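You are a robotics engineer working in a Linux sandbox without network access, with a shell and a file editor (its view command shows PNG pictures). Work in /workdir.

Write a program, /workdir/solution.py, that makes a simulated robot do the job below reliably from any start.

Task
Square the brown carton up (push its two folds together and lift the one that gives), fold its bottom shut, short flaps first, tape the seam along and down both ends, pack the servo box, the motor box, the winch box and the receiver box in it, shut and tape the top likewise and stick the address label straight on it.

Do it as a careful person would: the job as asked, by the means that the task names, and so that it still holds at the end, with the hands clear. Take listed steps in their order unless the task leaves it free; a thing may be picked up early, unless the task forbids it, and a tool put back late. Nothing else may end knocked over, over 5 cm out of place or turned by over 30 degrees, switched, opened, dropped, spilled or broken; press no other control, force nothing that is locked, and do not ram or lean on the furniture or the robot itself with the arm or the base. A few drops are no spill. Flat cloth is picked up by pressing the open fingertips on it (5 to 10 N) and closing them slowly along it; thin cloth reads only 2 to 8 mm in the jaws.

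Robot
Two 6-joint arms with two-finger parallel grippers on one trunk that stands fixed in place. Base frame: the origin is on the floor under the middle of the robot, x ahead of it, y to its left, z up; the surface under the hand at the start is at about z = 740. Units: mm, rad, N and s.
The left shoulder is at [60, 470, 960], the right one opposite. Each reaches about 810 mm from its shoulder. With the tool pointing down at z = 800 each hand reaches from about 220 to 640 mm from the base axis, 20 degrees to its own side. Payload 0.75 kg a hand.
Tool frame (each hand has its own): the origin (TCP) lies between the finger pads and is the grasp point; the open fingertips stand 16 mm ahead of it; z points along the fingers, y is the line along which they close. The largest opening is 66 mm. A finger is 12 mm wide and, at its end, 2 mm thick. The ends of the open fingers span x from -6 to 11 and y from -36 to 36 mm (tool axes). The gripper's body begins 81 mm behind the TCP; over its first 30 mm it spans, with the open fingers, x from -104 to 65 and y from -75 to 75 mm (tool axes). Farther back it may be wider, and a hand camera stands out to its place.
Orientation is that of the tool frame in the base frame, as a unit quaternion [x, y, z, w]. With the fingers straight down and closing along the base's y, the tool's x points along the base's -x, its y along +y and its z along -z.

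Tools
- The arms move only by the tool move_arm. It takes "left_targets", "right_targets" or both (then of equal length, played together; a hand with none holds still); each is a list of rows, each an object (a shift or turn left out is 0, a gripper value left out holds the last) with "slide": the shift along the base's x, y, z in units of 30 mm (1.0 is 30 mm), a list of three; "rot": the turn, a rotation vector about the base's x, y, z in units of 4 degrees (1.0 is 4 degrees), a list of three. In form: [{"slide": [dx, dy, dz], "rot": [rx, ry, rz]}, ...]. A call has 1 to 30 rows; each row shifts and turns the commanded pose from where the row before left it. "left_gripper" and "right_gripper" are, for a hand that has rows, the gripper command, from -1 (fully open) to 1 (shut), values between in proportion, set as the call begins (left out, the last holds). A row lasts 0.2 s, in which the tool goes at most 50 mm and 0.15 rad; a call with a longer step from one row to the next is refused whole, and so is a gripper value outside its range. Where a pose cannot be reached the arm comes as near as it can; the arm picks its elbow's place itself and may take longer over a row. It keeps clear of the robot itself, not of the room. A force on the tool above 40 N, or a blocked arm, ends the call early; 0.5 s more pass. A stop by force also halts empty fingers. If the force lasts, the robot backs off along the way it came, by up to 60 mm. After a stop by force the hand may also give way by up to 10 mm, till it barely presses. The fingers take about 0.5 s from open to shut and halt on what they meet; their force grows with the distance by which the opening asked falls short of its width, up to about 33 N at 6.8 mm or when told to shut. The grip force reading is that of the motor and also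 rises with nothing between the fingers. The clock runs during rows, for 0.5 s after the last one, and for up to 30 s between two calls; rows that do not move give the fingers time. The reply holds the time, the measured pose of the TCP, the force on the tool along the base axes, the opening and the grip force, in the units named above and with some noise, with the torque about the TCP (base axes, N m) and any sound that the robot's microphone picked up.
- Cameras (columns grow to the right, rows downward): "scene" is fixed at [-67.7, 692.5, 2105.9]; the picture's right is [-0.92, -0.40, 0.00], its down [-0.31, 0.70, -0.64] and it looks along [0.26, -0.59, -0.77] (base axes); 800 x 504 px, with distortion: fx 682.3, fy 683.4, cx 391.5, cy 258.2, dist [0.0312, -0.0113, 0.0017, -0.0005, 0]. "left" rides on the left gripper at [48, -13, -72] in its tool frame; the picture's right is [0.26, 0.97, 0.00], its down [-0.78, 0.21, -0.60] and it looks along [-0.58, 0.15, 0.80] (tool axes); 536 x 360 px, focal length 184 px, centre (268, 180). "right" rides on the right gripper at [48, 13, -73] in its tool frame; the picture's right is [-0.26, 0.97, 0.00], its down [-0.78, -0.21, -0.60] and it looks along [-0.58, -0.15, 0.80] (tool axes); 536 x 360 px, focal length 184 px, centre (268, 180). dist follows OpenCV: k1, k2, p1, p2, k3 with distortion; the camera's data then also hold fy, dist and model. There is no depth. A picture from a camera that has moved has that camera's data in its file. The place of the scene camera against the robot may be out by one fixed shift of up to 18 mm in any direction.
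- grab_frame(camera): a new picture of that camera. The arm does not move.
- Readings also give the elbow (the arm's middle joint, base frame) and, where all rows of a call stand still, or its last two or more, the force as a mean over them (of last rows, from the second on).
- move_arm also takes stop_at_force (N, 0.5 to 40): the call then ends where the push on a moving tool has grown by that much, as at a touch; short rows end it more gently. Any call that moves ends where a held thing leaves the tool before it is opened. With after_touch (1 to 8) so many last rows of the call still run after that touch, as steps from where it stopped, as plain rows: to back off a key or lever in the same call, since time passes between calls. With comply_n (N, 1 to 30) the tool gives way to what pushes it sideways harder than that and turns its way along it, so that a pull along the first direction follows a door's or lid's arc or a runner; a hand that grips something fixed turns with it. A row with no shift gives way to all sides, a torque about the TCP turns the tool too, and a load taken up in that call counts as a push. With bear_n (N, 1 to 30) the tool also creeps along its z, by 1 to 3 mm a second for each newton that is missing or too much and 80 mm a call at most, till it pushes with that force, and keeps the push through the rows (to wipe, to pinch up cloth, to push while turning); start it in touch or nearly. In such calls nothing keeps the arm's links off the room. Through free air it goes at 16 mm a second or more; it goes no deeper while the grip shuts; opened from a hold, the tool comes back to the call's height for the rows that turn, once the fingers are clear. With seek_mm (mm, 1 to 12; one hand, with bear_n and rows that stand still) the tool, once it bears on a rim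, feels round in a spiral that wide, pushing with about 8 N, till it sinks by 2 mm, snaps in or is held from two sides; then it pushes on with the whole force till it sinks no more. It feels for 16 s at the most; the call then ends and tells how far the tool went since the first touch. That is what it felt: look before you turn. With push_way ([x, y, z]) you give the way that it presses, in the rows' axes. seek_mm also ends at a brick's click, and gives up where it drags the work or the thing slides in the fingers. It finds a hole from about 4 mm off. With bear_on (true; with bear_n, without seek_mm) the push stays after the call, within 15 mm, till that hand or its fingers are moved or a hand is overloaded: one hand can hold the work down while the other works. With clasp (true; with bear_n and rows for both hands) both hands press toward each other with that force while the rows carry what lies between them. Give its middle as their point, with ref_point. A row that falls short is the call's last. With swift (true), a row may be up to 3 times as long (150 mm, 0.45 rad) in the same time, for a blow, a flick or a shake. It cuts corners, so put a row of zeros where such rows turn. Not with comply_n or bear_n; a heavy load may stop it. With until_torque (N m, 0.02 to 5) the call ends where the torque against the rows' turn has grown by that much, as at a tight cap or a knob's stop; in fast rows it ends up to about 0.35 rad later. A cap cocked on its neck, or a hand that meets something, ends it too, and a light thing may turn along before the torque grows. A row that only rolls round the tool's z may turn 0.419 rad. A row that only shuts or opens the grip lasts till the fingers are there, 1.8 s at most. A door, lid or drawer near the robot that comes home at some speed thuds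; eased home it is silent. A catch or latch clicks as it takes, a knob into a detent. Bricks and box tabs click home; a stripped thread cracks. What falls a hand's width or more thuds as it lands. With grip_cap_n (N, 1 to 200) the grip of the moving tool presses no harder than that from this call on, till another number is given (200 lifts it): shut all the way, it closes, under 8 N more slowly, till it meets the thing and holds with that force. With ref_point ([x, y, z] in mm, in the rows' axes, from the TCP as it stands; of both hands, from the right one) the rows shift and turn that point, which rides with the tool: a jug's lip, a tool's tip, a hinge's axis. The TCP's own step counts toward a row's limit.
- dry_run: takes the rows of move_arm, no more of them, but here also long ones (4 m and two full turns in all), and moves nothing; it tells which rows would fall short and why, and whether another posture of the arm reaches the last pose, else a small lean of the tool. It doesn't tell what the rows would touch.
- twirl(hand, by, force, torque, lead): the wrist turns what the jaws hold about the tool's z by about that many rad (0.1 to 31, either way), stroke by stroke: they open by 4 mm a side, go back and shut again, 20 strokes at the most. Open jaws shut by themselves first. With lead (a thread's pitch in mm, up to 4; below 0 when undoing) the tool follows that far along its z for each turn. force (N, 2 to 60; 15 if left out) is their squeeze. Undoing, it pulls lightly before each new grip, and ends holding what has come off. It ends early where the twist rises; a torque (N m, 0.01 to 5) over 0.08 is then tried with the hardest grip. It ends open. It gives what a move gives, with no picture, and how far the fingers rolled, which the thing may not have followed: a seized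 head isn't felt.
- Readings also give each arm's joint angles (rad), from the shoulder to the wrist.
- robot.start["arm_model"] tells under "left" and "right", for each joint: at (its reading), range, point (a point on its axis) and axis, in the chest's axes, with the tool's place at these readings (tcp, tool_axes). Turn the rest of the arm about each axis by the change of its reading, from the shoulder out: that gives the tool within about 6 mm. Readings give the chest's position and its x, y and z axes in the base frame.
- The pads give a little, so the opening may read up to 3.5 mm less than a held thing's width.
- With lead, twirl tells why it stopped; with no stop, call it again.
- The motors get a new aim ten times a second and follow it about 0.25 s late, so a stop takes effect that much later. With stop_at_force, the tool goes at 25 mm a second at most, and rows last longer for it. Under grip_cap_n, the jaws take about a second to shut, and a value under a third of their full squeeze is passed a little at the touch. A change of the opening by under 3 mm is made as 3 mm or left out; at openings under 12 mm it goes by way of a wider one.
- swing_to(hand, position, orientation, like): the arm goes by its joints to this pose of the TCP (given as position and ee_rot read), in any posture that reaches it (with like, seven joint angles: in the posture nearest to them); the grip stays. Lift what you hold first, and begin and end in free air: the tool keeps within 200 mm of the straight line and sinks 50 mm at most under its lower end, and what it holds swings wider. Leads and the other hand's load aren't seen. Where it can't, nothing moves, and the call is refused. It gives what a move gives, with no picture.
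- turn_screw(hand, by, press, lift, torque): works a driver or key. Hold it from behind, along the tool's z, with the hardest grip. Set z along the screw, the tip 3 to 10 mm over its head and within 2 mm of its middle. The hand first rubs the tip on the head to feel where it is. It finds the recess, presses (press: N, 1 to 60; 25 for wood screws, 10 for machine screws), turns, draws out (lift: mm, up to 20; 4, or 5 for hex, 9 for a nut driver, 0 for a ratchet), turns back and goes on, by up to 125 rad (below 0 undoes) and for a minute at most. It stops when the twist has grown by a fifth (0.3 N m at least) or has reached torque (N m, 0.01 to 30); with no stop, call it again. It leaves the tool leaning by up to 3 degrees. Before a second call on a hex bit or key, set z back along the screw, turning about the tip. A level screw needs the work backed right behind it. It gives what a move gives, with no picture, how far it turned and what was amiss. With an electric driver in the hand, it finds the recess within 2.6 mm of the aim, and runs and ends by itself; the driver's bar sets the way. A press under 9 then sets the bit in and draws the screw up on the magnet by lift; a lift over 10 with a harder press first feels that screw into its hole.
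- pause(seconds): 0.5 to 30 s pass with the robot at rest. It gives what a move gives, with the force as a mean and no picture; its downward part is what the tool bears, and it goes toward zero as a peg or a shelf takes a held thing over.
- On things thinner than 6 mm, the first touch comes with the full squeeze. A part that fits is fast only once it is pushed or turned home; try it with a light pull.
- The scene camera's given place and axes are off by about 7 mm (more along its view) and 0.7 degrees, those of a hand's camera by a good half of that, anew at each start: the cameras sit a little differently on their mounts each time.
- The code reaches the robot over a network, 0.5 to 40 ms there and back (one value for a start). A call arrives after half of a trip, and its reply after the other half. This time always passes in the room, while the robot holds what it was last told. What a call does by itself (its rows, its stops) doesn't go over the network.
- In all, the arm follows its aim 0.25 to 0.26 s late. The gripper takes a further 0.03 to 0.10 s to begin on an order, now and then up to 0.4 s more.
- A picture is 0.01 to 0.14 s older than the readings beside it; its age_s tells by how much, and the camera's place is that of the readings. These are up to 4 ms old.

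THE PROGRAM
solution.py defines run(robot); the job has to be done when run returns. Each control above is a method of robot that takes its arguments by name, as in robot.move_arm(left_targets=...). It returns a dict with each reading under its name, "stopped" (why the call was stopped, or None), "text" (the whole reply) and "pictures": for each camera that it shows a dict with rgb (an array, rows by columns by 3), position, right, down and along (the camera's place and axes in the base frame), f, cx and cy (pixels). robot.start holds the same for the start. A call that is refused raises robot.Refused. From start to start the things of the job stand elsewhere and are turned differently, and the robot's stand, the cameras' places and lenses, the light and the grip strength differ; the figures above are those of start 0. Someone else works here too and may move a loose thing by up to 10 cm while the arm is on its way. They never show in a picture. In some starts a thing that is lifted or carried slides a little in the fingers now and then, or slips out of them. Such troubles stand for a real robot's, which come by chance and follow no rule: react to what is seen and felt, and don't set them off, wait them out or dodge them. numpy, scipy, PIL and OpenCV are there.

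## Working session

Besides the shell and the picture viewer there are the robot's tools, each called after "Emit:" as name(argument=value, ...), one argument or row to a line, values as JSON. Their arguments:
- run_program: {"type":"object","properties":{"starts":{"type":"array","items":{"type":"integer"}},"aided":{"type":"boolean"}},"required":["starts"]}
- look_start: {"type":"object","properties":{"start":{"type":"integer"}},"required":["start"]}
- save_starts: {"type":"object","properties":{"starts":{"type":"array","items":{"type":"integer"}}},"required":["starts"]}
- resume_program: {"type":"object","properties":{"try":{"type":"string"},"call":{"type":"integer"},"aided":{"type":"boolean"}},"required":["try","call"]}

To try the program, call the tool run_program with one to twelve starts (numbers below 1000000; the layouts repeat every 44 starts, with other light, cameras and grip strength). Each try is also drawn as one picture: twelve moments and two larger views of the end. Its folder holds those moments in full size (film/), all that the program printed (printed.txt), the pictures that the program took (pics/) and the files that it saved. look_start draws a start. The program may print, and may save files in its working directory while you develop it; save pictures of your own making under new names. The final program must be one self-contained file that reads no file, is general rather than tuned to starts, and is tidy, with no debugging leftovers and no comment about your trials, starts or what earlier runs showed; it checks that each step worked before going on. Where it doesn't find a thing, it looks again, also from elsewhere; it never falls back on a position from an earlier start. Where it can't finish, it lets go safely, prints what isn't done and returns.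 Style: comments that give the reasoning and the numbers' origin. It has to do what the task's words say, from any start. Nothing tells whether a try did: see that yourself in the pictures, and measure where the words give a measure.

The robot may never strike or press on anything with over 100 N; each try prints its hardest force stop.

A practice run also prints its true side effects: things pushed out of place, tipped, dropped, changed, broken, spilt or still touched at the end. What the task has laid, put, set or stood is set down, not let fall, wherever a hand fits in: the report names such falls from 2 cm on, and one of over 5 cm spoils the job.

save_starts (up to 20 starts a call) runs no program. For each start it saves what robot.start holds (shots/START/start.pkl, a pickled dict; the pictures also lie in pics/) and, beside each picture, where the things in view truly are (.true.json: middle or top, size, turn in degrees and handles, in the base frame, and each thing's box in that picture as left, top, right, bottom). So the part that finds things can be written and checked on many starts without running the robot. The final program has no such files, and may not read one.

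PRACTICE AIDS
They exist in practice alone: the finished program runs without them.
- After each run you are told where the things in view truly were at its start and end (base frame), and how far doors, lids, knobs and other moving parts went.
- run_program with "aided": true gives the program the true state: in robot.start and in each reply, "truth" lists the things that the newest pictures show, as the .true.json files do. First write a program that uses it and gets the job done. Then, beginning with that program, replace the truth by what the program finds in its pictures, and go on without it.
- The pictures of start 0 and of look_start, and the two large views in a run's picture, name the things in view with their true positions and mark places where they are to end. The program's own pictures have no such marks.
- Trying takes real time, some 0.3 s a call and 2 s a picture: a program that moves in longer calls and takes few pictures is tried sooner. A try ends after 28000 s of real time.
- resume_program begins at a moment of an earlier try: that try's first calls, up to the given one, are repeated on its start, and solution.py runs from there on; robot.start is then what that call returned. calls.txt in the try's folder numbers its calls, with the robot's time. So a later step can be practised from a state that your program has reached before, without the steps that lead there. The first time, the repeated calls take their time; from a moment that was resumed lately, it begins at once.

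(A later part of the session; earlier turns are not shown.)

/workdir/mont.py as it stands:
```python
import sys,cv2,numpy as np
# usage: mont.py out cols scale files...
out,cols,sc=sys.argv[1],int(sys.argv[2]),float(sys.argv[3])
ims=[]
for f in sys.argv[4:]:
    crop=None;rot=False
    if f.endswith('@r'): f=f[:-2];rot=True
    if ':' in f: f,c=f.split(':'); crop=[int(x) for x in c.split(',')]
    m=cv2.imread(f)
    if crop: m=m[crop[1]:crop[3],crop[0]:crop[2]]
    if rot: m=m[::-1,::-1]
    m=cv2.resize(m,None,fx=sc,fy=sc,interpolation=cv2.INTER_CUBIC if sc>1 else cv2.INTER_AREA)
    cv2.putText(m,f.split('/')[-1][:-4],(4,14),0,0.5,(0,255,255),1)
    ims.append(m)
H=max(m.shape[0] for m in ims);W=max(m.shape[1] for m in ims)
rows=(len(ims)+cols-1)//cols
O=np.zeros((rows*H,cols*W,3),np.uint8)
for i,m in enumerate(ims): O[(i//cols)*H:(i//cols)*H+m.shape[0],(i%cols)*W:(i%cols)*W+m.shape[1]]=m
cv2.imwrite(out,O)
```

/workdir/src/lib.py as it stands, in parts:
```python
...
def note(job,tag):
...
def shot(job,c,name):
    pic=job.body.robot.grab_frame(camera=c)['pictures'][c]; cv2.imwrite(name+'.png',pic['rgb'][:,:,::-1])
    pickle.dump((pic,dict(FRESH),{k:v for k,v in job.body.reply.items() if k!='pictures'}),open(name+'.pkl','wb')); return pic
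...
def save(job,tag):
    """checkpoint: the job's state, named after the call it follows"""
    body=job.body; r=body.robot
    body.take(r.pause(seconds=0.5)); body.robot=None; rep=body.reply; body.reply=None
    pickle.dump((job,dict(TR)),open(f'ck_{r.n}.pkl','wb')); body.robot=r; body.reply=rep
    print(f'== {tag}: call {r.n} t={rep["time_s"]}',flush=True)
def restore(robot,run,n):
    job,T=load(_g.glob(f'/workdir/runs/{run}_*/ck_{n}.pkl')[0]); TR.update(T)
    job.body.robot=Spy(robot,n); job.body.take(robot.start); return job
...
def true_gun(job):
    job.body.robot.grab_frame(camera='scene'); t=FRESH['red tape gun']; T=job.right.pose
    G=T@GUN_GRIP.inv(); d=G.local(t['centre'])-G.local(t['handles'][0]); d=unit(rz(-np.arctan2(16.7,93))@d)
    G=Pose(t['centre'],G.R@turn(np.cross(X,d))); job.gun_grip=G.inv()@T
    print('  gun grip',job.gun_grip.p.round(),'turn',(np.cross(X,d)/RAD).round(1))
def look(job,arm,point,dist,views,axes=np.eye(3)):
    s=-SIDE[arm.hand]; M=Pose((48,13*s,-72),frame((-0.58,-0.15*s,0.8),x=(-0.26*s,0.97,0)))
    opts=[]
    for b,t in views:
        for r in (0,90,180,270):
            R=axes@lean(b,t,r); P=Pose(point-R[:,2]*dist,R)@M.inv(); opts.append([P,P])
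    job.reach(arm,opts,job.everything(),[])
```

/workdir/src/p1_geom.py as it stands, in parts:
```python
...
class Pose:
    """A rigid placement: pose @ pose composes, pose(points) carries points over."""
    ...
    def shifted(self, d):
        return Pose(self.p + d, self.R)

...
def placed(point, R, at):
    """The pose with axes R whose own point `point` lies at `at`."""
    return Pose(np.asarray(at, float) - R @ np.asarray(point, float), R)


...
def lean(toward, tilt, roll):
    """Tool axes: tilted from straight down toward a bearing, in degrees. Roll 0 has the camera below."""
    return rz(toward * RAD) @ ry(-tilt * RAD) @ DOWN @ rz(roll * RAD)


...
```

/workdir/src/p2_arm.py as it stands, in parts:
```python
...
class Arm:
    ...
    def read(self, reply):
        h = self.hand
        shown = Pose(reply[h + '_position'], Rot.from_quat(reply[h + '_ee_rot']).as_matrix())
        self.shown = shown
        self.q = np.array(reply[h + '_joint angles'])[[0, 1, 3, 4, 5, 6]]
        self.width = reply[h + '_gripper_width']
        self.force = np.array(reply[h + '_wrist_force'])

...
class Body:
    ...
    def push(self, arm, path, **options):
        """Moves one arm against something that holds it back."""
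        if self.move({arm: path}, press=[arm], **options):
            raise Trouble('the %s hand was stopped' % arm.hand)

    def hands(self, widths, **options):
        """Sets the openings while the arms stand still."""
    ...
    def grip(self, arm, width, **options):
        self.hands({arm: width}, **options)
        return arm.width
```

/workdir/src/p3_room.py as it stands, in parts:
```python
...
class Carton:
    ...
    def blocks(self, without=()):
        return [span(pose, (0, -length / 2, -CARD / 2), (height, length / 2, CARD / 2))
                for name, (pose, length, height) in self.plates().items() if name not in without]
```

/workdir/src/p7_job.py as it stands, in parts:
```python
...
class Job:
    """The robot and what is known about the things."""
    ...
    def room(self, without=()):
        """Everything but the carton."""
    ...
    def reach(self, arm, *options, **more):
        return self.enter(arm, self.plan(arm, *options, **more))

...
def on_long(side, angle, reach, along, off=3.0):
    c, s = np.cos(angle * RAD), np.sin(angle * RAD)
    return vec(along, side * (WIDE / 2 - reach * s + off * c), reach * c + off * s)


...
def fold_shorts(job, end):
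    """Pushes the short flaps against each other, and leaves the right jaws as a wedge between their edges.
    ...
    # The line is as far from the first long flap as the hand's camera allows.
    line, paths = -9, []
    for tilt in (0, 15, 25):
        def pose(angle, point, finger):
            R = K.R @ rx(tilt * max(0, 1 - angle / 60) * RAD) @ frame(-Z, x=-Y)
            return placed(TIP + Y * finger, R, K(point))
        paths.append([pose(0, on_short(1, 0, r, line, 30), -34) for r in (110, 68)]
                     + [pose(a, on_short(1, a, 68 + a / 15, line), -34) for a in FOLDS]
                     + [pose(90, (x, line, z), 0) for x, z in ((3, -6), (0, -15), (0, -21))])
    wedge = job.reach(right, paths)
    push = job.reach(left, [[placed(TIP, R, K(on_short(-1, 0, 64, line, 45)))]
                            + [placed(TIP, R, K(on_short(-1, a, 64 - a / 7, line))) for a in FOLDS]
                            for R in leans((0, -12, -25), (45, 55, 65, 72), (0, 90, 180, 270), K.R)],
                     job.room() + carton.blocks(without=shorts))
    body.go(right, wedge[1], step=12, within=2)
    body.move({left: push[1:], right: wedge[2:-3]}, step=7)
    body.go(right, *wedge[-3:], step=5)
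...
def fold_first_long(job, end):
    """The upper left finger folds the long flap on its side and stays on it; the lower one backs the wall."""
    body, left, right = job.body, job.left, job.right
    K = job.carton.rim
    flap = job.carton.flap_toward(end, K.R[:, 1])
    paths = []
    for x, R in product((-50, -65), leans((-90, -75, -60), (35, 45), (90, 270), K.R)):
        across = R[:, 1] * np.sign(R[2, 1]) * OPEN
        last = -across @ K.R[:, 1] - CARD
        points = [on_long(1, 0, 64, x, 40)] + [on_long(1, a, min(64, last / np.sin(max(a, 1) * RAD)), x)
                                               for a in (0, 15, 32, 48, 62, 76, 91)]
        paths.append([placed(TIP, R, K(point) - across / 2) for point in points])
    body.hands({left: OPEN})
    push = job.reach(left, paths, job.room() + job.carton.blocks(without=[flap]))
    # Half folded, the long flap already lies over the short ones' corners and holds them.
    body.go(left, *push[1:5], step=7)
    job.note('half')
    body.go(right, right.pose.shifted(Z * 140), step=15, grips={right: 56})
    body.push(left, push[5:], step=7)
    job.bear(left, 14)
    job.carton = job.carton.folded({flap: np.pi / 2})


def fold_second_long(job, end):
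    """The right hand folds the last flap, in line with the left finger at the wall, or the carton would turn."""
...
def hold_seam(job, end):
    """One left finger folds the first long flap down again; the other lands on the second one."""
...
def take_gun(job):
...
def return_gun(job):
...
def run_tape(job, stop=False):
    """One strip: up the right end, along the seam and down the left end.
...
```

```bash
cd /workdir; cat runs/069_start1/printed.txt runs/071_start1/printed.txt | cut -c1-190 | head -32; P=runs/084_start1/pics; ls $P | tail -8
```

```text
   right room 15 (0, 0, -42) slack 105 q5 1.6
   left room 14 (-48, 45, 90) slack 118 q5 0.7
  see C[319,-141,876] yaw 42 pitch 90 W91 lb=96 bt=2 rb=106
== shorts: call 133 t=184.5
   left room 15 (-88, 45, 0) slack 129 q5 0.8
  see C[316,-145,876] yaw 40 pitch 90 W92 lb=90 bt=2 bb=90 rb=90
== first: call 146 t=206.1
  146 first L[-78,12,10] F[5,-2,18] R[-2,-4,114] F[0,2,-3] C[316,-145,876] yaw 40 pitch 90 W92 lb=90 bt=2 bb=90 rb=90
   right room 9 (40, 15, 90) slack 127 q5 1.3
  149 entered L[-77,12,10] F[4,0,17] R[-29,-75,123] F[-5,9,3] C[316,-145,876] yaw 40 pitch 90 W92 lb=90 bt=2 bb=90 rb=90
  151 fold L[-77,12,10] F[4,-1,17] R[-26,-75,73] F[-1,-1,4] C[316,-145,876] yaw 40 pitch 90 W92 lb=90 bt=2 bb=90 rb=90
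  153 fold L[-77,14,9] F[4,-1,17] R[-28,-54,77] F[2,-9,-4] C[317,-145,876] yaw 40 pitch 90 W92 lb=90 bt=2 bb=90 rb=90
  155 fold L[-77,14,9] F[5,-1,17] R[-27,-37,74] F[2,-12,-4] C[322,-140,876] yaw 40 pitch 90 W92 ft=-2 fb=8 lb=90 bt=6 bb=90 rb=90
  157 fold L[-79,12,2] F[3,-2,12] R[-26,-20,65] F[3,-11,-2] C[343,-125,876] yaw 46 pitch 89 W88 fb=4 lt=2 lb=96 bt=12 bb=90 rb=90
  159 fold L[-79,12,-4] F[4,-2,14] R[-28,-6,53] F[4,-14,2] C[349,-120,875] yaw 47 pitch 89 W88 fb=10 lt=3 lb=105 bt=16 bb=90 rb=90
  161 fold L[-77,14,-5] F[6,0,14] R[-27,5,42] F[5,-20,8] C[353,-117,874] yaw 48 pitch 89 W88 ft=-2 fb=19 lt=3 lb=107 bt=18 bb=90 rb=90
   >>163 stopped in row 7 (right hand): the force on the tool passed its limit at 45 L[-1.  3.  1.] R[-6. -8.  3.]
TROUBLE the right hand was stopped ["fold_second_long(job,'bottom'); job.see_carton(); save(job,'second')", 'body.push(right, path[-2:], step=7)', "raise Trouble('the %s hand was stopped' % 
   left room 15 (-108, 45, -90) slack 97 q5 1.1
  138 half L[-70,84,21] F[7,7,10] R[2,-11,-29] F[1,0,6] C[316,-143,876] yaw 41 pitch 90 W92 lb=95 bb=33 rb=107
  see C[316,-143,877] yaw 41 pitch 90 W92 ft=2 lb=89 bb=75 rb=88
   right room 15 (71, 30, 0) slack 256 q5 0.8
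  149 entered L[-74,73,-16] F[6,7,16] R[-51,-121,68] F[0,2,5] C[316,-143,877] yaw 42 pitch 89 W92 ft=2 lb=90 bb=85 rb=89
  151 half L[-74,72,-19] F[8,7,17] R[-52,-40,51] F[2,-15,1] C[318,-143,877] yaw 43 pitch 90 W92 ft=2 fb=43 lb=90 bb=90 rb=90
  154 down L[-73,70,-20] F[7,7,16] R[-53,-20,4] F[3,-6,15] C[317,-145,876] yaw 43 pitch 90 W92 ft=3 fb=90 lb=90 bt=-2 bb=90 rb=90
  see C[320,-143,876] yaw 43 pitch 90 W92 fb=90 lb=90 bb=53 rb=90
== second: call 158 t=226.9
   left room 15 (-47, 35, 180) slack 115 q5 0.8
  164 held L[-91,0,7] F[-3,-1,21] R[-56,-18,5] F[3,-3,15] C[320,-143,876] yaw 43 pitch 90 W92 fb=90 lb=90 bb=90 rb=90
  see C[318,-145,876] yaw 43 pitch 90 W92 ft=2 fb=90 lb=90 bb=90 rb=90
== held: call 168 t=245.8
== gun: call 181 t=266.9
663_scene.json
663_scene.png
672_scene.json
672_scene.png
```

View /workdir/runs/084_start1/film.png

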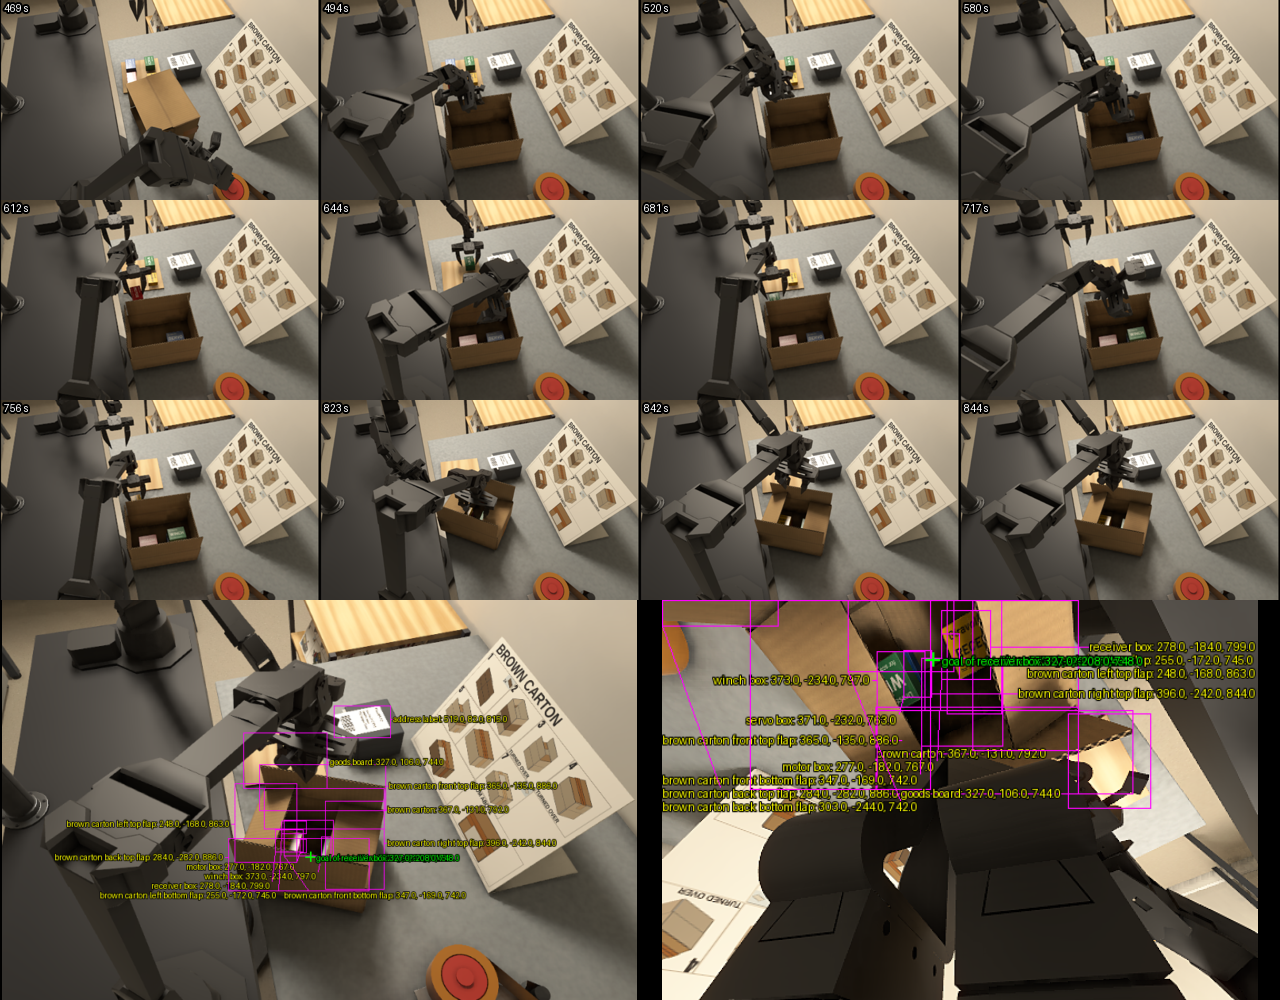

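```bash
cd /workdir; python - <<'E'
s=open('/workdir/src/p7_job.py').read()
s=s.replace("""        points = [on_long(1, 0, 64, x, 40)] + [on_long(1, a, min(64, last / np.sin(max(a, 1) * RAD)), x)
                                               for a in (0, 15, 32, 48, 62, 76, 91)]""",
"""        # The finger slides down the flap as it folds it, so that its friction holds the carton back.
        points = [on_long(1, 0, 76, x, 40)] + [on_long(1, a, np.interp(a, (0, 52, 91), (76, last + 5, last)), x)
                                               for a in (0, 17, 35, 52, 64, 77, 91)]""")
s=s.replace("""    body.go(left, *push[1:5], step=7)
    job.note('half')""","""    for p in push[1:5]: body.go(left, p, step=7); job.note('half')""")
s=s.replace("((3, -6), (0, -15), (0, -21))","((3, -6), (0, -15), (0, -23))")
open('/workdir/src/p7_job.py','w').write(s)
E
cat > solution.py <<'E'
import sys; sys.path.insert(0,'/workdir/src'); from lib import *
Job.see_carton=true_carton
def run(robot):
    job=restore(robot,'083',583); b=job.body; L,R=b.arms
    try:
        fold_shorts(job,'top'); job.see_carton(); save(job,'shorts')
        fold_first_long(job,'top'); job.see_carton(); fold_second_long(job,'top'); job.see_carton(); hold_seam(job,'top'); job.see_carton(); save(job,'shut')
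    except Trouble as e: print('TROUBLE',e)
E
```

```text
(no output)
```

Emit:
resume_program(
  try="083_start1",
  call=583,
  aided=true,
)

```text
start 1: the program ran to its end; ended at 882 s after 55 calls; force stops 0; side effects: post carton back top is still touched; post carton front top is still touched; picture: runs/085_start1/film.png
truly, at the start (base frame, mm): brown carton middle [395.0, -148.0, 742.0], turned -90.0 degrees; servo box middle [289.0, 159.0, 765.0], turned -96.0 degrees; brown carton inside top [350.0, -148.0, 828.0], turned -90.0 degrees; motor box middle [279.0, 59.0, 769.0], turned -96.0 degrees; winch box middle [382.0, 149.0, 767.0], turned -96.0 degrees; receiver box middle [372.0, 50.0, 761.0], turned -96.0 degrees; address label middle [519.0, 82.0, 815.0], turned -90.0 degrees; goods board middle [331.0, 104.0, 744.0], turned -96.0 degrees; brown carton back wall middle [395.0, -318.0, 752.0], turned to 178.0 degrees (shut 90.0, open 0.0); brown carton back bottom flap middle [301.0, -318.0, 752.0], turned to 0.0 degrees (shut 90.0, open 0.0); brown carton left wall middle [395.0, -113.0, 749.0], turned to 2.0 degrees (shut 90.0, open 0.0); brown carton front bottom flap middle [301.0, -148.0, 742.0], turned to 0.0 degrees (shut 90.0, open 0.0); brown carton left bottom flap middle [305.0, -113.0, 749.0], turned to 0.0 degrees (shut 90.0, open 0.0); brown carton right wall middle [395.0, -353.0, 745.0], turned to 2.0 degrees (shut 90.0, open 0.0); brown carton right bottom flap middle [305.0, -353.0, 745.0], turned to -0.0 degrees (shut 90.0, open 0.0); brown carton back top flap middle [489.0, -318.0, 752.0], turned to 0.0 degrees (shut 90.0, open 0.0)
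truly, at the end (base frame, mm): brown carton middle [385.0, -100.0, 792.0], turned -34.0 degrees; winch box middle [378.0, -204.0, 797.0], turned -33.0 degrees; receiver box middle [289.0, -143.0, 799.0], turned 146.0 degrees; address label middle [519.0, 82.0, 815.0], turned -90.0 degrees; brown carton left top flap middle [268.0, -128.0, 839.0], turned to 90.0 degrees (shut 90.0, open 0.0); brown carton left wall middle [233.0, -102.0, 792.0], turned to 91.5 degrees (shut 90.0, open 0.0); brown carton back top flap middle [308.0, -205.0, 843.0], turned to 90.3 degrees (shut 90.0, open 0.0); brown carton front top flap middle [361.0, -136.0, 843.0], turned to 90.3 degrees (shut 90.0, open 0.0); brown carton back wall middle [283.0, -241.0, 792.0], turned to 88.5 degrees (shut 90.0, open 0.0); brown carton right top flap middle [400.0, -214.0, 839.0], turned to 90.0 degrees (shut 90.0, open 0.0); brown carton right wall middle [435.0, -239.0, 792.0], turned to 91.5 degrees (shut 90.0, open 0.0); goods board middle [327.0, 106.0, 744.0], turned -96.0 degrees; label feeder middle [545.0, 82.0, 777.0], turned -90.0 degrees; red tape gun middle [472.0, -516.0, 769.0], turned 4.0 degrees
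truly, parts that move: brown carton back wall turns from 90 (shut) to 0 (open) degrees: 178 at the start, 88.4 to 178 on the way, 88.5 at the end; brown carton back bottom flap turns from 90 (shut) to 0 (open) degrees: 0 at the start, 0 to 90 on the way, 90 at the end; brown carton left wall turns from 90 (shut) to 0 (open) degrees: 2 at the start, 2 to 91.6 on the way, 91.5 at the end; brown carton front bottom flap turns from 90 (shut) to 0 (open) degrees: 0 at the start, 0 to 90 on the way, 90 at the end; brown carton left bottom flap turns from 90 (shut) to 0 (open) degrees: 0 at the start, 0 to 89.7 on the way, 89.7 at the end; brown carton right wall turns from 90 (shut) to 0 (open) degrees: 2 at the start, 2 to 91.6 on the way, 91.5 at the end; brown carton right bottom flap turns from 90 (shut) to 0 (open) degrees: -0 at the start, -0 to 89.7 on the way, 89.7 at the end; brown carton back top flap turns from 90 (shut) to 0 (open) degrees: 0 at the start, 0 to 90.3 on the way, 90.3 at the end
   right room 15 (0, 0, -54) slack 127 q5 1.3
   left room 13 (-36, 45, 90) slack 83 q5 0.8
  see C[339,-168,792] yaw 54 pitch -90 W92 ft=-4 fb=90 lt=97 lb=90 bb=90 rt=102 rb=90
== shorts: call 600 t=827.5
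   left room 15 (-96, 45, -90) slack 130 q5 0.8
  605 half L[-74,112,56] F[-13,7,2] R[-2,-12,-26] F[3,0,6] C[338,-168,792] yaw 54 pitch -90 W92 fb=90 lt=98 lb=90 bb=90 rt=102 rb=90
  607 half L[-70,97,43] F[-7,10,4] R[-2,-12,-26] F[3,-2,6] C[338,-168,792] yaw 54 pitch -90 W92 ft=14 fb=90 lt=98 lb=90 bb=90 rt=102 rb=90
  609 half L[-72,84,27] F[4,7,8] R[-3,-14,-27] F[2,-3,6] C[335,-169,792] yaw 55 pitch -90 W92 ft=27 fb=90 lt=98 lb=90 bb=90 rt=102 rb=90
  611 half L[-78,70,8] F[-4,6,10] R[-3,-14,-27] F[2,-2,4] C[335,-169,792] yaw 55 pitch -90 W92 ft=53 fb=90 lt=98 lb=90 bb=90 rt=103 rb=90
  see C[333,-172,792] yaw 56 pitch -90 W92 ft=90 fb=90 lt=90 lb=90 bb=90 rt=90 rb=90
   right room 15 (86, 30, 90) slack 304 q5 0.7
  619 entered L[-73,71,-19] F[-3,3,18] R[-49,-120,72] F[-3,0,3] C[333,-172,792] yaw 56 pitch -90 W92 ft=90 fb=90 lt=90 lb=90 bb=90 rt=90 rb=90
  621 half L[-73,71,-19] F[-2,4,17] R[-50,-39,48] F[-1,-13,4] C[333,-172,792] yaw 56 pitch -90 W92 ft=90 fb=90 lt=90 lb=90 bt=46 bb=90 rt=90 rb=90
  624 down L[-73,71,-19] F[-2,3,18] R[-51,-22,0] F[-2,-12,13] C[333,-172,792] yaw 56 pitch -90 W92 ft=90 fb=90 lt=90 lb=90 bt=90 bb=90 rt=90 rb=90
  see C[334,-171,792] yaw 56 pitch -90 W92 ft=53 fb=90 lt=90 lb=90 bt=90 bb=90 rt=90 rb=90
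   left room 15 (-58, 35, 0) slack 93 q5 0.6
  634 held L[-79,0,9] F[2,1,18] R[-50,-20,1] F[0,-9,14] C[334,-170,792] yaw 56 pitch -90 W92 ft=90 fb=90 lt=90 lb=90 bt=90 bb=90 rt=90 rb=90
  see C[334,-170,792] yaw 56 pitch -90 W92 ft=90 fb=90 lt=90 lb=90 bt=90 bb=90 rt=90 rb=90
== shut: call 638 t=882.3
```

```bash
cd /workdir
cat > solution.py <<'E'
import sys; sys.path.insert(0,'/workdir/src'); from lib import *
Job.see_carton=true_carton
_n=Job.note
Job.note=lambda job,tag: _n(job,tag) if tag=='roll' else None
def run(robot):
    job=restore(robot,'085',638); b=job.body; L,R=b.arms
    try:
        t=TR['red tape gun']; job.gun=Pose(t['centre'],rz(t['yaw']*RAD))
        take_gun(job); true_gun(job); run_tape(job); job.see_carton(); save(job,'taped'); return_gun(job); save(job,'gun back')
        lab=job.label.p
        look(job,L,lab+(-30,0,0),150,[(-60,45),(-45,55),(-30,55)]); shot(job,'left','lab1')
        look(job,L,lab+(-30,0,0),130,[(-30,75),(-45,80),(-70,80)]); shot(job,'left','lab2'); shot(job,'scene','sc')
        print([t for n,t in TR.items() if 'label' in n]); save(job,'looked')
    except Trouble as e: print('TROUBLE',e)
E
```

```text
(no output)
```

Emit:
resume_program(
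  try="085_start1",
  call=638,
  aided=true,
)

```text
start 1: the program ran to its end; ended at 1025 s after 96 calls; force stops 0; side effects: none; picture: runs/086_start1/film.png
truly, at the start (base frame, mm): brown carton middle [395.0, -148.0, 742.0], turned -90.0 degrees; servo box middle [289.0, 159.0, 765.0], turned -96.0 degrees; brown carton inside top [350.0, -148.0, 828.0], turned -90.0 degrees; motor box middle [279.0, 59.0, 769.0], turned -96.0 degrees; winch box middle [382.0, 149.0, 767.0], turned -96.0 degrees; receiver box middle [372.0, 50.0, 761.0], turned -96.0 degrees; address label middle [519.0, 82.0, 815.0], turned -90.0 degrees; goods board middle [331.0, 104.0, 744.0], turned -96.0 degrees; brown carton back wall middle [395.0, -318.0, 752.0], turned to 178.0 degrees (shut 90.0, open 0.0); brown carton back bottom flap middle [301.0, -318.0, 752.0], turned to 0.0 degrees (shut 90.0, open 0.0); brown carton left wall middle [395.0, -113.0, 749.0], turned to 2.0 degrees (shut 90.0, open 0.0); brown carton front bottom flap middle [301.0, -148.0, 742.0], turned to 0.0 degrees (shut 90.0, open 0.0); brown carton left bottom flap middle [305.0, -113.0, 749.0], turned to 0.0 degrees (shut 90.0, open 0.0); brown carton right wall middle [395.0, -353.0, 745.0], turned to 2.0 degrees (shut 90.0, open 0.0); brown carton right bottom flap middle [305.0, -353.0, 745.0], turned to -0.0 degrees (shut 90.0, open 0.0); brown carton back top flap middle [489.0, -318.0, 752.0], turned to 0.0 degrees (shut 90.0, open 0.0)
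truly, at the end (base frame, mm): brown carton middle [385.0, -101.0, 792.0], turned -34.0 degrees; address label middle [519.0, 82.0, 815.0], turned -90.0 degrees; label feeder middle [545.0, 82.0, 777.0], turned -90.0 degrees; red tape gun middle [472.0, -514.0, 769.0], turned 4.0 degrees; goods board middle [327.0, 106.0, 744.0], turned -96.0 degrees; brown carton front top flap middle [361.0, -137.0, 843.0], turned to 90.3 degrees (shut 90.0, open 0.0); brown carton left top flap middle [268.0, -128.0, 839.0], turned to 90.0 degrees (shut 90.0, open 0.0); brown carton left wall middle [233.0, -103.0, 792.0], turned to 91.5 degrees (shut 90.0, open 0.0); brown carton right wall middle [435.0, -240.0, 792.0], turned to 91.5 degrees (shut 90.0, open 0.0); brown carton right top flap middle [400.0, -214.0, 839.0], turned to 90.0 degrees (shut 90.0, open 0.0); brown carton back wall middle [284.0, -242.0, 792.0], turned to 88.5 degrees (shut 90.0, open 0.0); brown carton back top flap middle [308.0, -206.0, 843.0], turned to 90.1 degrees (shut 90.0, open 0.0); leaflet middle [738.0, -154.0, 873.0], turned -91.0 degrees
truly, parts that move: brown carton back wall turns from 90 (shut) to 0 (open) degrees: 178 at the start, 88.4 to 178 on the way, 88.5 at the end; brown carton back bottom flap turns from 90 (shut) to 0 (open) degrees: 0 at the start, 0 to 90 on the way, 90 at the end; brown carton left wall turns from 90 (shut) to 0 (open) degrees: 2 at the start, 2 to 91.6 on the way, 91.5 at the end; brown carton front bottom flap turns from 90 (shut) to 0 (open) degrees: 0 at the start, 0 to 90 on the way, 90 at the end; brown carton left bottom flap turns from 90 (shut) to 0 (open) degrees: 0 at the start, 0 to 89.7 on the way, 89.7 at the end; brown carton right wall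 turns from 90 (shut) to 0 (open) degrees: 2 at the start, 2 to 91.6 on the way, 91.5 at the end; brown carton right bottom flap turns from 90 (shut) to 0 (open) degrees: -0 at the start, -0 to 89.7 on the way, 89.7 at the end; brown carton back top flap turns from 90 (shut) to 0 (open) degrees: 0 at the start, 0 to 90.3 on the way, 90.1 at the end
  gun grip [-45. -20.  -0.] turn [ 0.   1.6 -0.1]
   right room 11 (57, 89, 40) slack 167 q5 -1.3
   >>662 heard: rip, snap, rip, rip
  662 roll roller [137.   3.  -6.] beta 126 L[-78,-1,10] F[-4,5,18] R[272,13,118] F[9,2,-12] C[334,-171,792] yaw 56 pitch -90 W92 ft=90 fb=90 lt=90 lb=90 bt=90 bb=90 rt=90 rb=90
   >>669 heard: rip, rip, rip, rip
  669 roll roller [-10.   9.  14.] beta 84 L[-78,-1,8] F[-2,3,20] R[0,15,200] F[5,6,8] C[334,-171,792] yaw 56 pitch -90 W92 ft=90 fb=90 lt=90 lb=90 bt=90 bb=90 rt=90 rb=90
   left room 14 (-124, 45, 180) slack 61 q5 1.1
   >>684 heard: rip, rip, rip
  684 roll roller [-108.   12.   14.] beta 83 L[-65,58,7] F[-3,3,23] R[-101,22,200] F[3,-1,4] C[334,-171,792] yaw 56 pitch -90 W92 ft=90 fb=90 lt=90 lb=90 bt=90 bb=90 rt=90 rb=90
   >>692 heard: rip, rip
  692 roll roller [-135.    2.  -45.] beta 34 L[-65,56,8] F[-2,1,23] R[-275,16,83] F[-7,1,1] C[334,-171,792] yaw 56 pitch -90 W92 ft=90 fb=90 lt=90 lb=90 bt=90 bb=90 rt=90 rb=90
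   >>694 heard: snap, rip
  694 roll roller [-136.   -6.  -55.] beta 49 L[-64,56,8] F[-1,0,23] R[-240,13,104] F[-8,4,-13] C[334,-171,792] yaw 56 pitch -90 W92 ft=90 fb=90 lt=90 lb=90 bt=90 bb=90 rt=90 rb=90
   >>696 heard: snap
  696 roll roller [-138.   -6.  -51.] beta 57 L[-64,56,8] F[-1,0,22] R[-217,14,120] F[-9,6,-13] C[334,-171,792] yaw 56 pitch -90 W92 ft=90 fb=90 lt=90 lb=90 bt=90 bb=90 rt=90 rb=90
  698 roll roller [-141.   -7.  -48.] beta 63 L[-64,56,8] F[-1,1,22] R[-201,14,130] F[-9,5,-12] C[334,-171,792] yaw 56 pitch -90 W92 ft=90 fb=90 lt=90 lb=90 bt=90 bb=90 rt=90 rb=90
  700 roll roller [-146.   -8.  -45.] beta 70 L[-64,56,8] F[-2,1,23] R[-186,13,137] F[-8,6,-10] C[334,-171,792] yaw 56 pitch -90 W92 ft=90 fb=90 lt=90 lb=90 bt=90 bb=90 rt=90 rb=90
  see C[334,-171,792] yaw 56 pitch -90 W92 ft=90 fb=90 lt=90 lb=90 bt=90 bb=90 rt=90 rb=90
== taped: call 709 t=985.9
== gun back: call 722 t=1010.9
   left room 15 (-58, 8, 17) slack 90 q5 1.1
   left room 15 (8, 78, 114) slack 157 q5 1.2
[{'name': 'address label', 'centre': [519.0, 82.0, 815.0], 'size': [76.0, 114.0, 0.0], 'yaw': -90.0, 'tilt': 0, 'foot_top_z': [814.0, 816.0]}, {'name': 'label feeder', 'centre': [545.0, 82.0, 777.0], 'size': [120.0, 118.0, 75.0], 'yaw': -90.0, 'tilt': 0, 'foot_top_z': [740.0, 815.0]}]
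== looked: call 734 t=1025.2
```

```bash
cd /workdir; P=runs/086_start1; python mont.py v/m.png 3 1.0 $P/lab1.png $P/lab2.png $P/sc.png:300,120,700,400; python mont.py v/m2.png 2 1.0 $P/film/$(ls $P/film | tail -1) $P/film/$(ls $P/film | tail -3 | head -1); ls $P/film
```

```text
00_800s.png
01_844s.png
02_898s.png
03_919s.png
04_933s.png
05_955s.png
06_970s.png
07_972s.png
08_973s.png
09_975s.png
10_1024s.png
11_1025s.png
```

View /workdir/v/m.png

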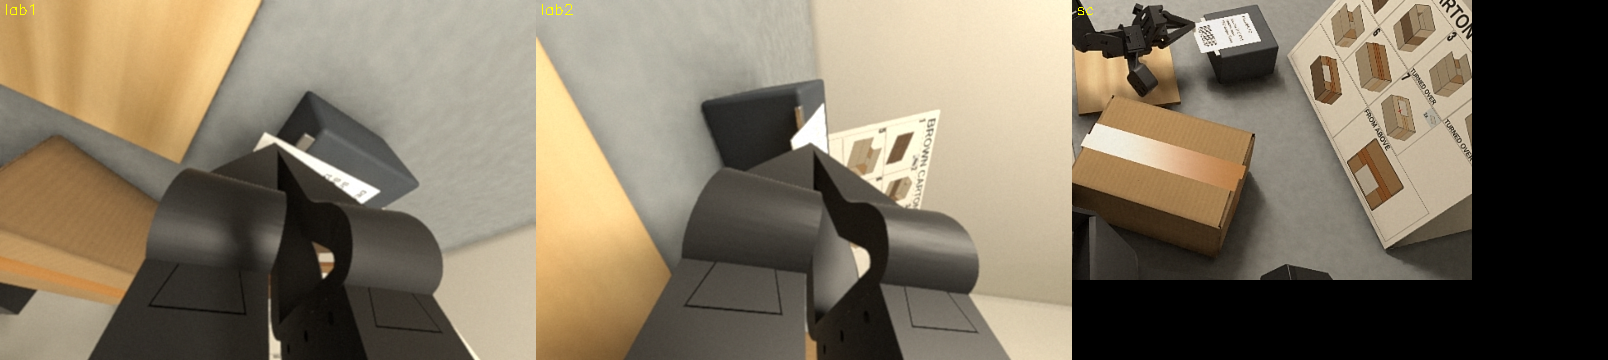

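View /workdir/runs/086_start1/film.png

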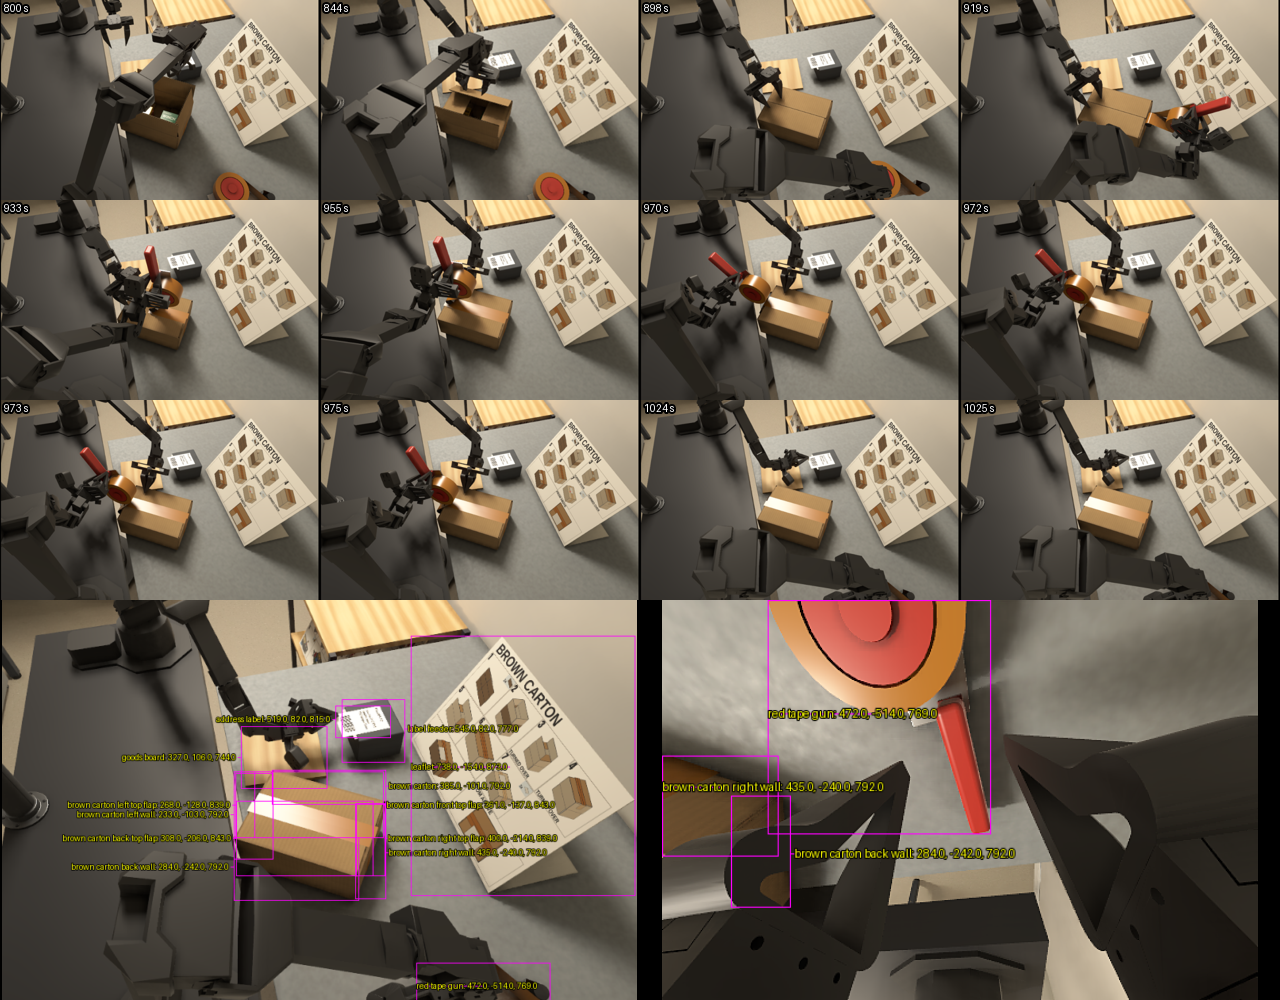

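```bash
cd /workdir
cat > solution.py <<'E'
import sys; sys.path.insert(0,'/workdir/src'); from lib import *
Job.see_carton=true_carton
def run(robot):
    job=restore(robot,'086',734); b=job.body; L,R=b.arms
    def nt(tag):
        shot(job,'scene',tag+'s'); t=FRESH.get('address label'); f=FRESH.get('label feeder')
        shot(job,'left',tag+'l'); t=FRESH.get('address label',t)
        print(tag,I(L.pose(TIP)),round(L.width,1),L.force.round(),t and (t['centre'],t['yaw'],t['tilt'],t['foot_top_z'],t['size']),f and f['centre'])
    try:
        Lb=job.label; b.hands({L:22})
        E=Lb@Pose((-57+14,0,0),ry(25*RAD))
        gs=[E@placed(TIP,lean(0,90,r),(0,0,0)) for r in (90,270)]
        p=job.reach(L,[[g.shifted(-Lb.R[:,0]*40),g] for g in gs],job.room()[:1]+job.carton.blocks(),[])
        nt('a'); b.go(L,p[1],step=6,within=1.5); nt('b'); b.grip(L,0); nt('c'); save(job,'pinched')
        for k in range(1,6):
            b.go(L,p[1]@Pose((0,0,-26*k)),step=5); nt('d%d'%k)
        save(job,'off')
    except Trouble as e: print('TROUBLE',e)
E
```

```text
(no output)
```

Emit:
resume_program(
  try="086_start1",
  call=734,
  aided=true,
)

```text
start 1: the program ran to its end; ended at 1048 s after 34 calls; force stops 0; side effects: post label is still touched; picture: runs/087_start1/film.png
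truly, at the start (base frame, mm): brown carton middle [395.0, -148.0, 742.0], turned -90.0 degrees; servo box middle [289.0, 159.0, 765.0], turned -96.0 degrees; brown carton inside top [350.0, -148.0, 828.0], turned -90.0 degrees; motor box middle [279.0, 59.0, 769.0], turned -96.0 degrees; winch box middle [382.0, 149.0, 767.0], turned -96.0 degrees; receiver box middle [372.0, 50.0, 761.0], turned -96.0 degrees; address label middle [519.0, 82.0, 815.0], turned -90.0 degrees; goods board middle [331.0, 104.0, 744.0], turned -96.0 degrees; brown carton back wall middle [395.0, -318.0, 752.0], turned to 178.0 degrees (shut 90.0, open 0.0); brown carton back bottom flap middle [301.0, -318.0, 752.0], turned to 0.0 degrees (shut 90.0, open 0.0); brown carton left wall middle [395.0, -113.0, 749.0], turned to 2.0 degrees (shut 90.0, open 0.0); brown carton front bottom flap middle [301.0, -148.0, 742.0], turned to 0.0 degrees (shut 90.0, open 0.0); brown carton left bottom flap middle [305.0, -113.0, 749.0], turned to 0.0 degrees (shut 90.0, open 0.0); brown carton right wall middle [395.0, -353.0, 745.0], turned to 2.0 degrees (shut 90.0, open 0.0); brown carton right bottom flap middle [305.0, -353.0, 745.0], turned to -0.0 degrees (shut 90.0, open 0.0); brown carton back top flap middle [489.0, -318.0, 752.0], turned to 0.0 degrees (shut 90.0, open 0.0)
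truly, at the end (base frame, mm): brown carton middle [385.0, -101.0, 792.0], turned -34.0 degrees; address label middle [390.0, 80.0, 844.0], turned -90.0 degrees; red tape gun middle [472.0, -514.0, 769.0], turned 4.0 degrees; goods board middle [327.0, 106.0, 744.0], turned -96.0 degrees; brown carton front top flap middle [361.0, -137.0, 843.0], turned to 90.3 degrees (shut 90.0, open 0.0); brown carton left top flap middle [268.0, -128.0, 839.0], turned to 90.0 degrees (shut 90.0, open 0.0); brown carton left wall middle [233.0, -103.0, 792.0], turned to 91.5 degrees (shut 90.0, open 0.0); label feeder middle [545.0, 82.0, 777.0], turned -90.0 degrees; brown carton back top flap middle [308.0, -206.0, 843.0], turned to 90.1 degrees (shut 90.0, open 0.0); brown carton right top flap middle [400.0, -214.0, 839.0], turned to 90.0 degrees (shut 90.0, open 0.0); brown carton right wall middle [435.0, -240.0, 792.0], turned to 91.5 degrees (shut 90.0, open 0.0); brown carton back wall middle [284.0, -242.0, 792.0], turned to 88.5 degrees (shut 90.0, open 0.0)
truly, parts that move: brown carton back wall turns from 90 (shut) to 0 (open) degrees: 178 at the start, 88.4 to 178 on the way, 88.5 at the end; brown carton back bottom flap turns from 90 (shut) to 0 (open) degrees: 0 at the start, 0 to 0 on the way, 0 at the end; brown carton left wall turns from 90 (shut) to 0 (open) degrees: 2 at the start, 2 to 91.6 on the way, 91.5 at the end; brown carton front bottom flap turns from 90 (shut) to 0 (open) degrees: 0 at the start, 0 to 90 on the way, 90 at the end; brown carton left bottom flap turns from 90 (shut) to 0 (open) degrees: 0 at the start, 0 to 0 on the way, 0 at the end; brown carton right wall turns from 90 (shut) to 0 (open) degrees: 2 at the start, 2 to 91.6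 on the way, 91.5 at the end; brown carton right bottom flap turns from 90 (shut) to 0 (open) degrees: -0 at the start, -0 to -0 on the way, -0 at the end; brown carton back top flap turns from 90 (shut) to 0 (open) degrees: 0 at the start, 0 to 90.3 on the way, 90.1 at the end
   left room 15 (0, 65, 90) slack 155 q5 1.0
a [435,82,813] 21.8 [  5. -10.  -7.] ([519.0, 82.0, 815.0], -90.0, 0, [814.0, 816.0], [76.0, 114.0, 0.0]) [545.0, 82.0, 777.0]
b [476,84,813] 21.8 [  4. -10.  -7.] ([519.0, 82.0, 815.0], -90.0, 0, [814.0, 816.0], [76.0, 114.0, 0.0]) [545.0, 82.0, 777.0]
c [480,84,828] 0.0 [-0. -2.  4.] ([521.0, 82.0, 823.0], -90.0, 0, [815.0, 830.0], [76.0, 114.0, 0.0]) [545.0, 82.0, 777.0]
== pinched: call 752 t=1038.0
d1 [448,82,820] 0.0 [ 5. -8. -5.] ([485.0, 80.0, 823.0], -90.0, 30, [805.0, 842.0], [76.0, 114.0, 0.0]) [545.0, 82.0, 777.0]
d2 [426,82,831] 0.0 [  5. -11.  -8.] ([468.0, 81.0, 824.0], -90.0, 3, [814.0, 834.0], [76.0, 114.0, 0.0]) [545.0, 82.0, 777.0]
d3 [404,79,846] 0.0 [  5. -10.  -7.] ([445.0, 78.0, 832.0], -90.0, 17, [815.0, 849.0], [76.0, 114.0, 0.0]) [545.0, 82.0, 777.0]
d4 [380,81,862] 0.0 [  4. -11.  -7.] ([413.0, 80.0, 832.0], -90.0, 40, [799.0, 866.0], [76.0, 114.0, 0.0]) [545.0, 82.0, 777.0]
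d5 [357,80,874] 0.0 [  4. -11.  -7.] ([390.0, 79.0, 844.0], -90.0, 39, [811.0, 877.0], [76.0, 114.0, 0.0]) [545.0, 82.0, 777.0]
== off: call 768 t=1047.8
```

```bash
cd /workdir; P=runs/087_start1; python mont.py v/m.png 4 1.0 $P/al.png:70,0,470,300 $P/bl.png:70,0,470,300 $P/cl.png:70,0,470,300 $P/d1l.png:70,0,470,300 $P/d2l.png:70,0,470,300 $P/d3l.png:70,0,470,300 $P/d4l.png:70,0,470,300 $P/d5l.png:70,0,470,300;  python mont.py v/m2.png 4 2.2 $P/bs.png:340,90,520,220 $P/cs.png:340,90,520,220 $P/d1s.png:340,90,520,220 $P/d5s.png:340,90,520,220; python mont.py v/m3.png 1 1 v/m.png v/m2.png
```

```text
(no output)
```

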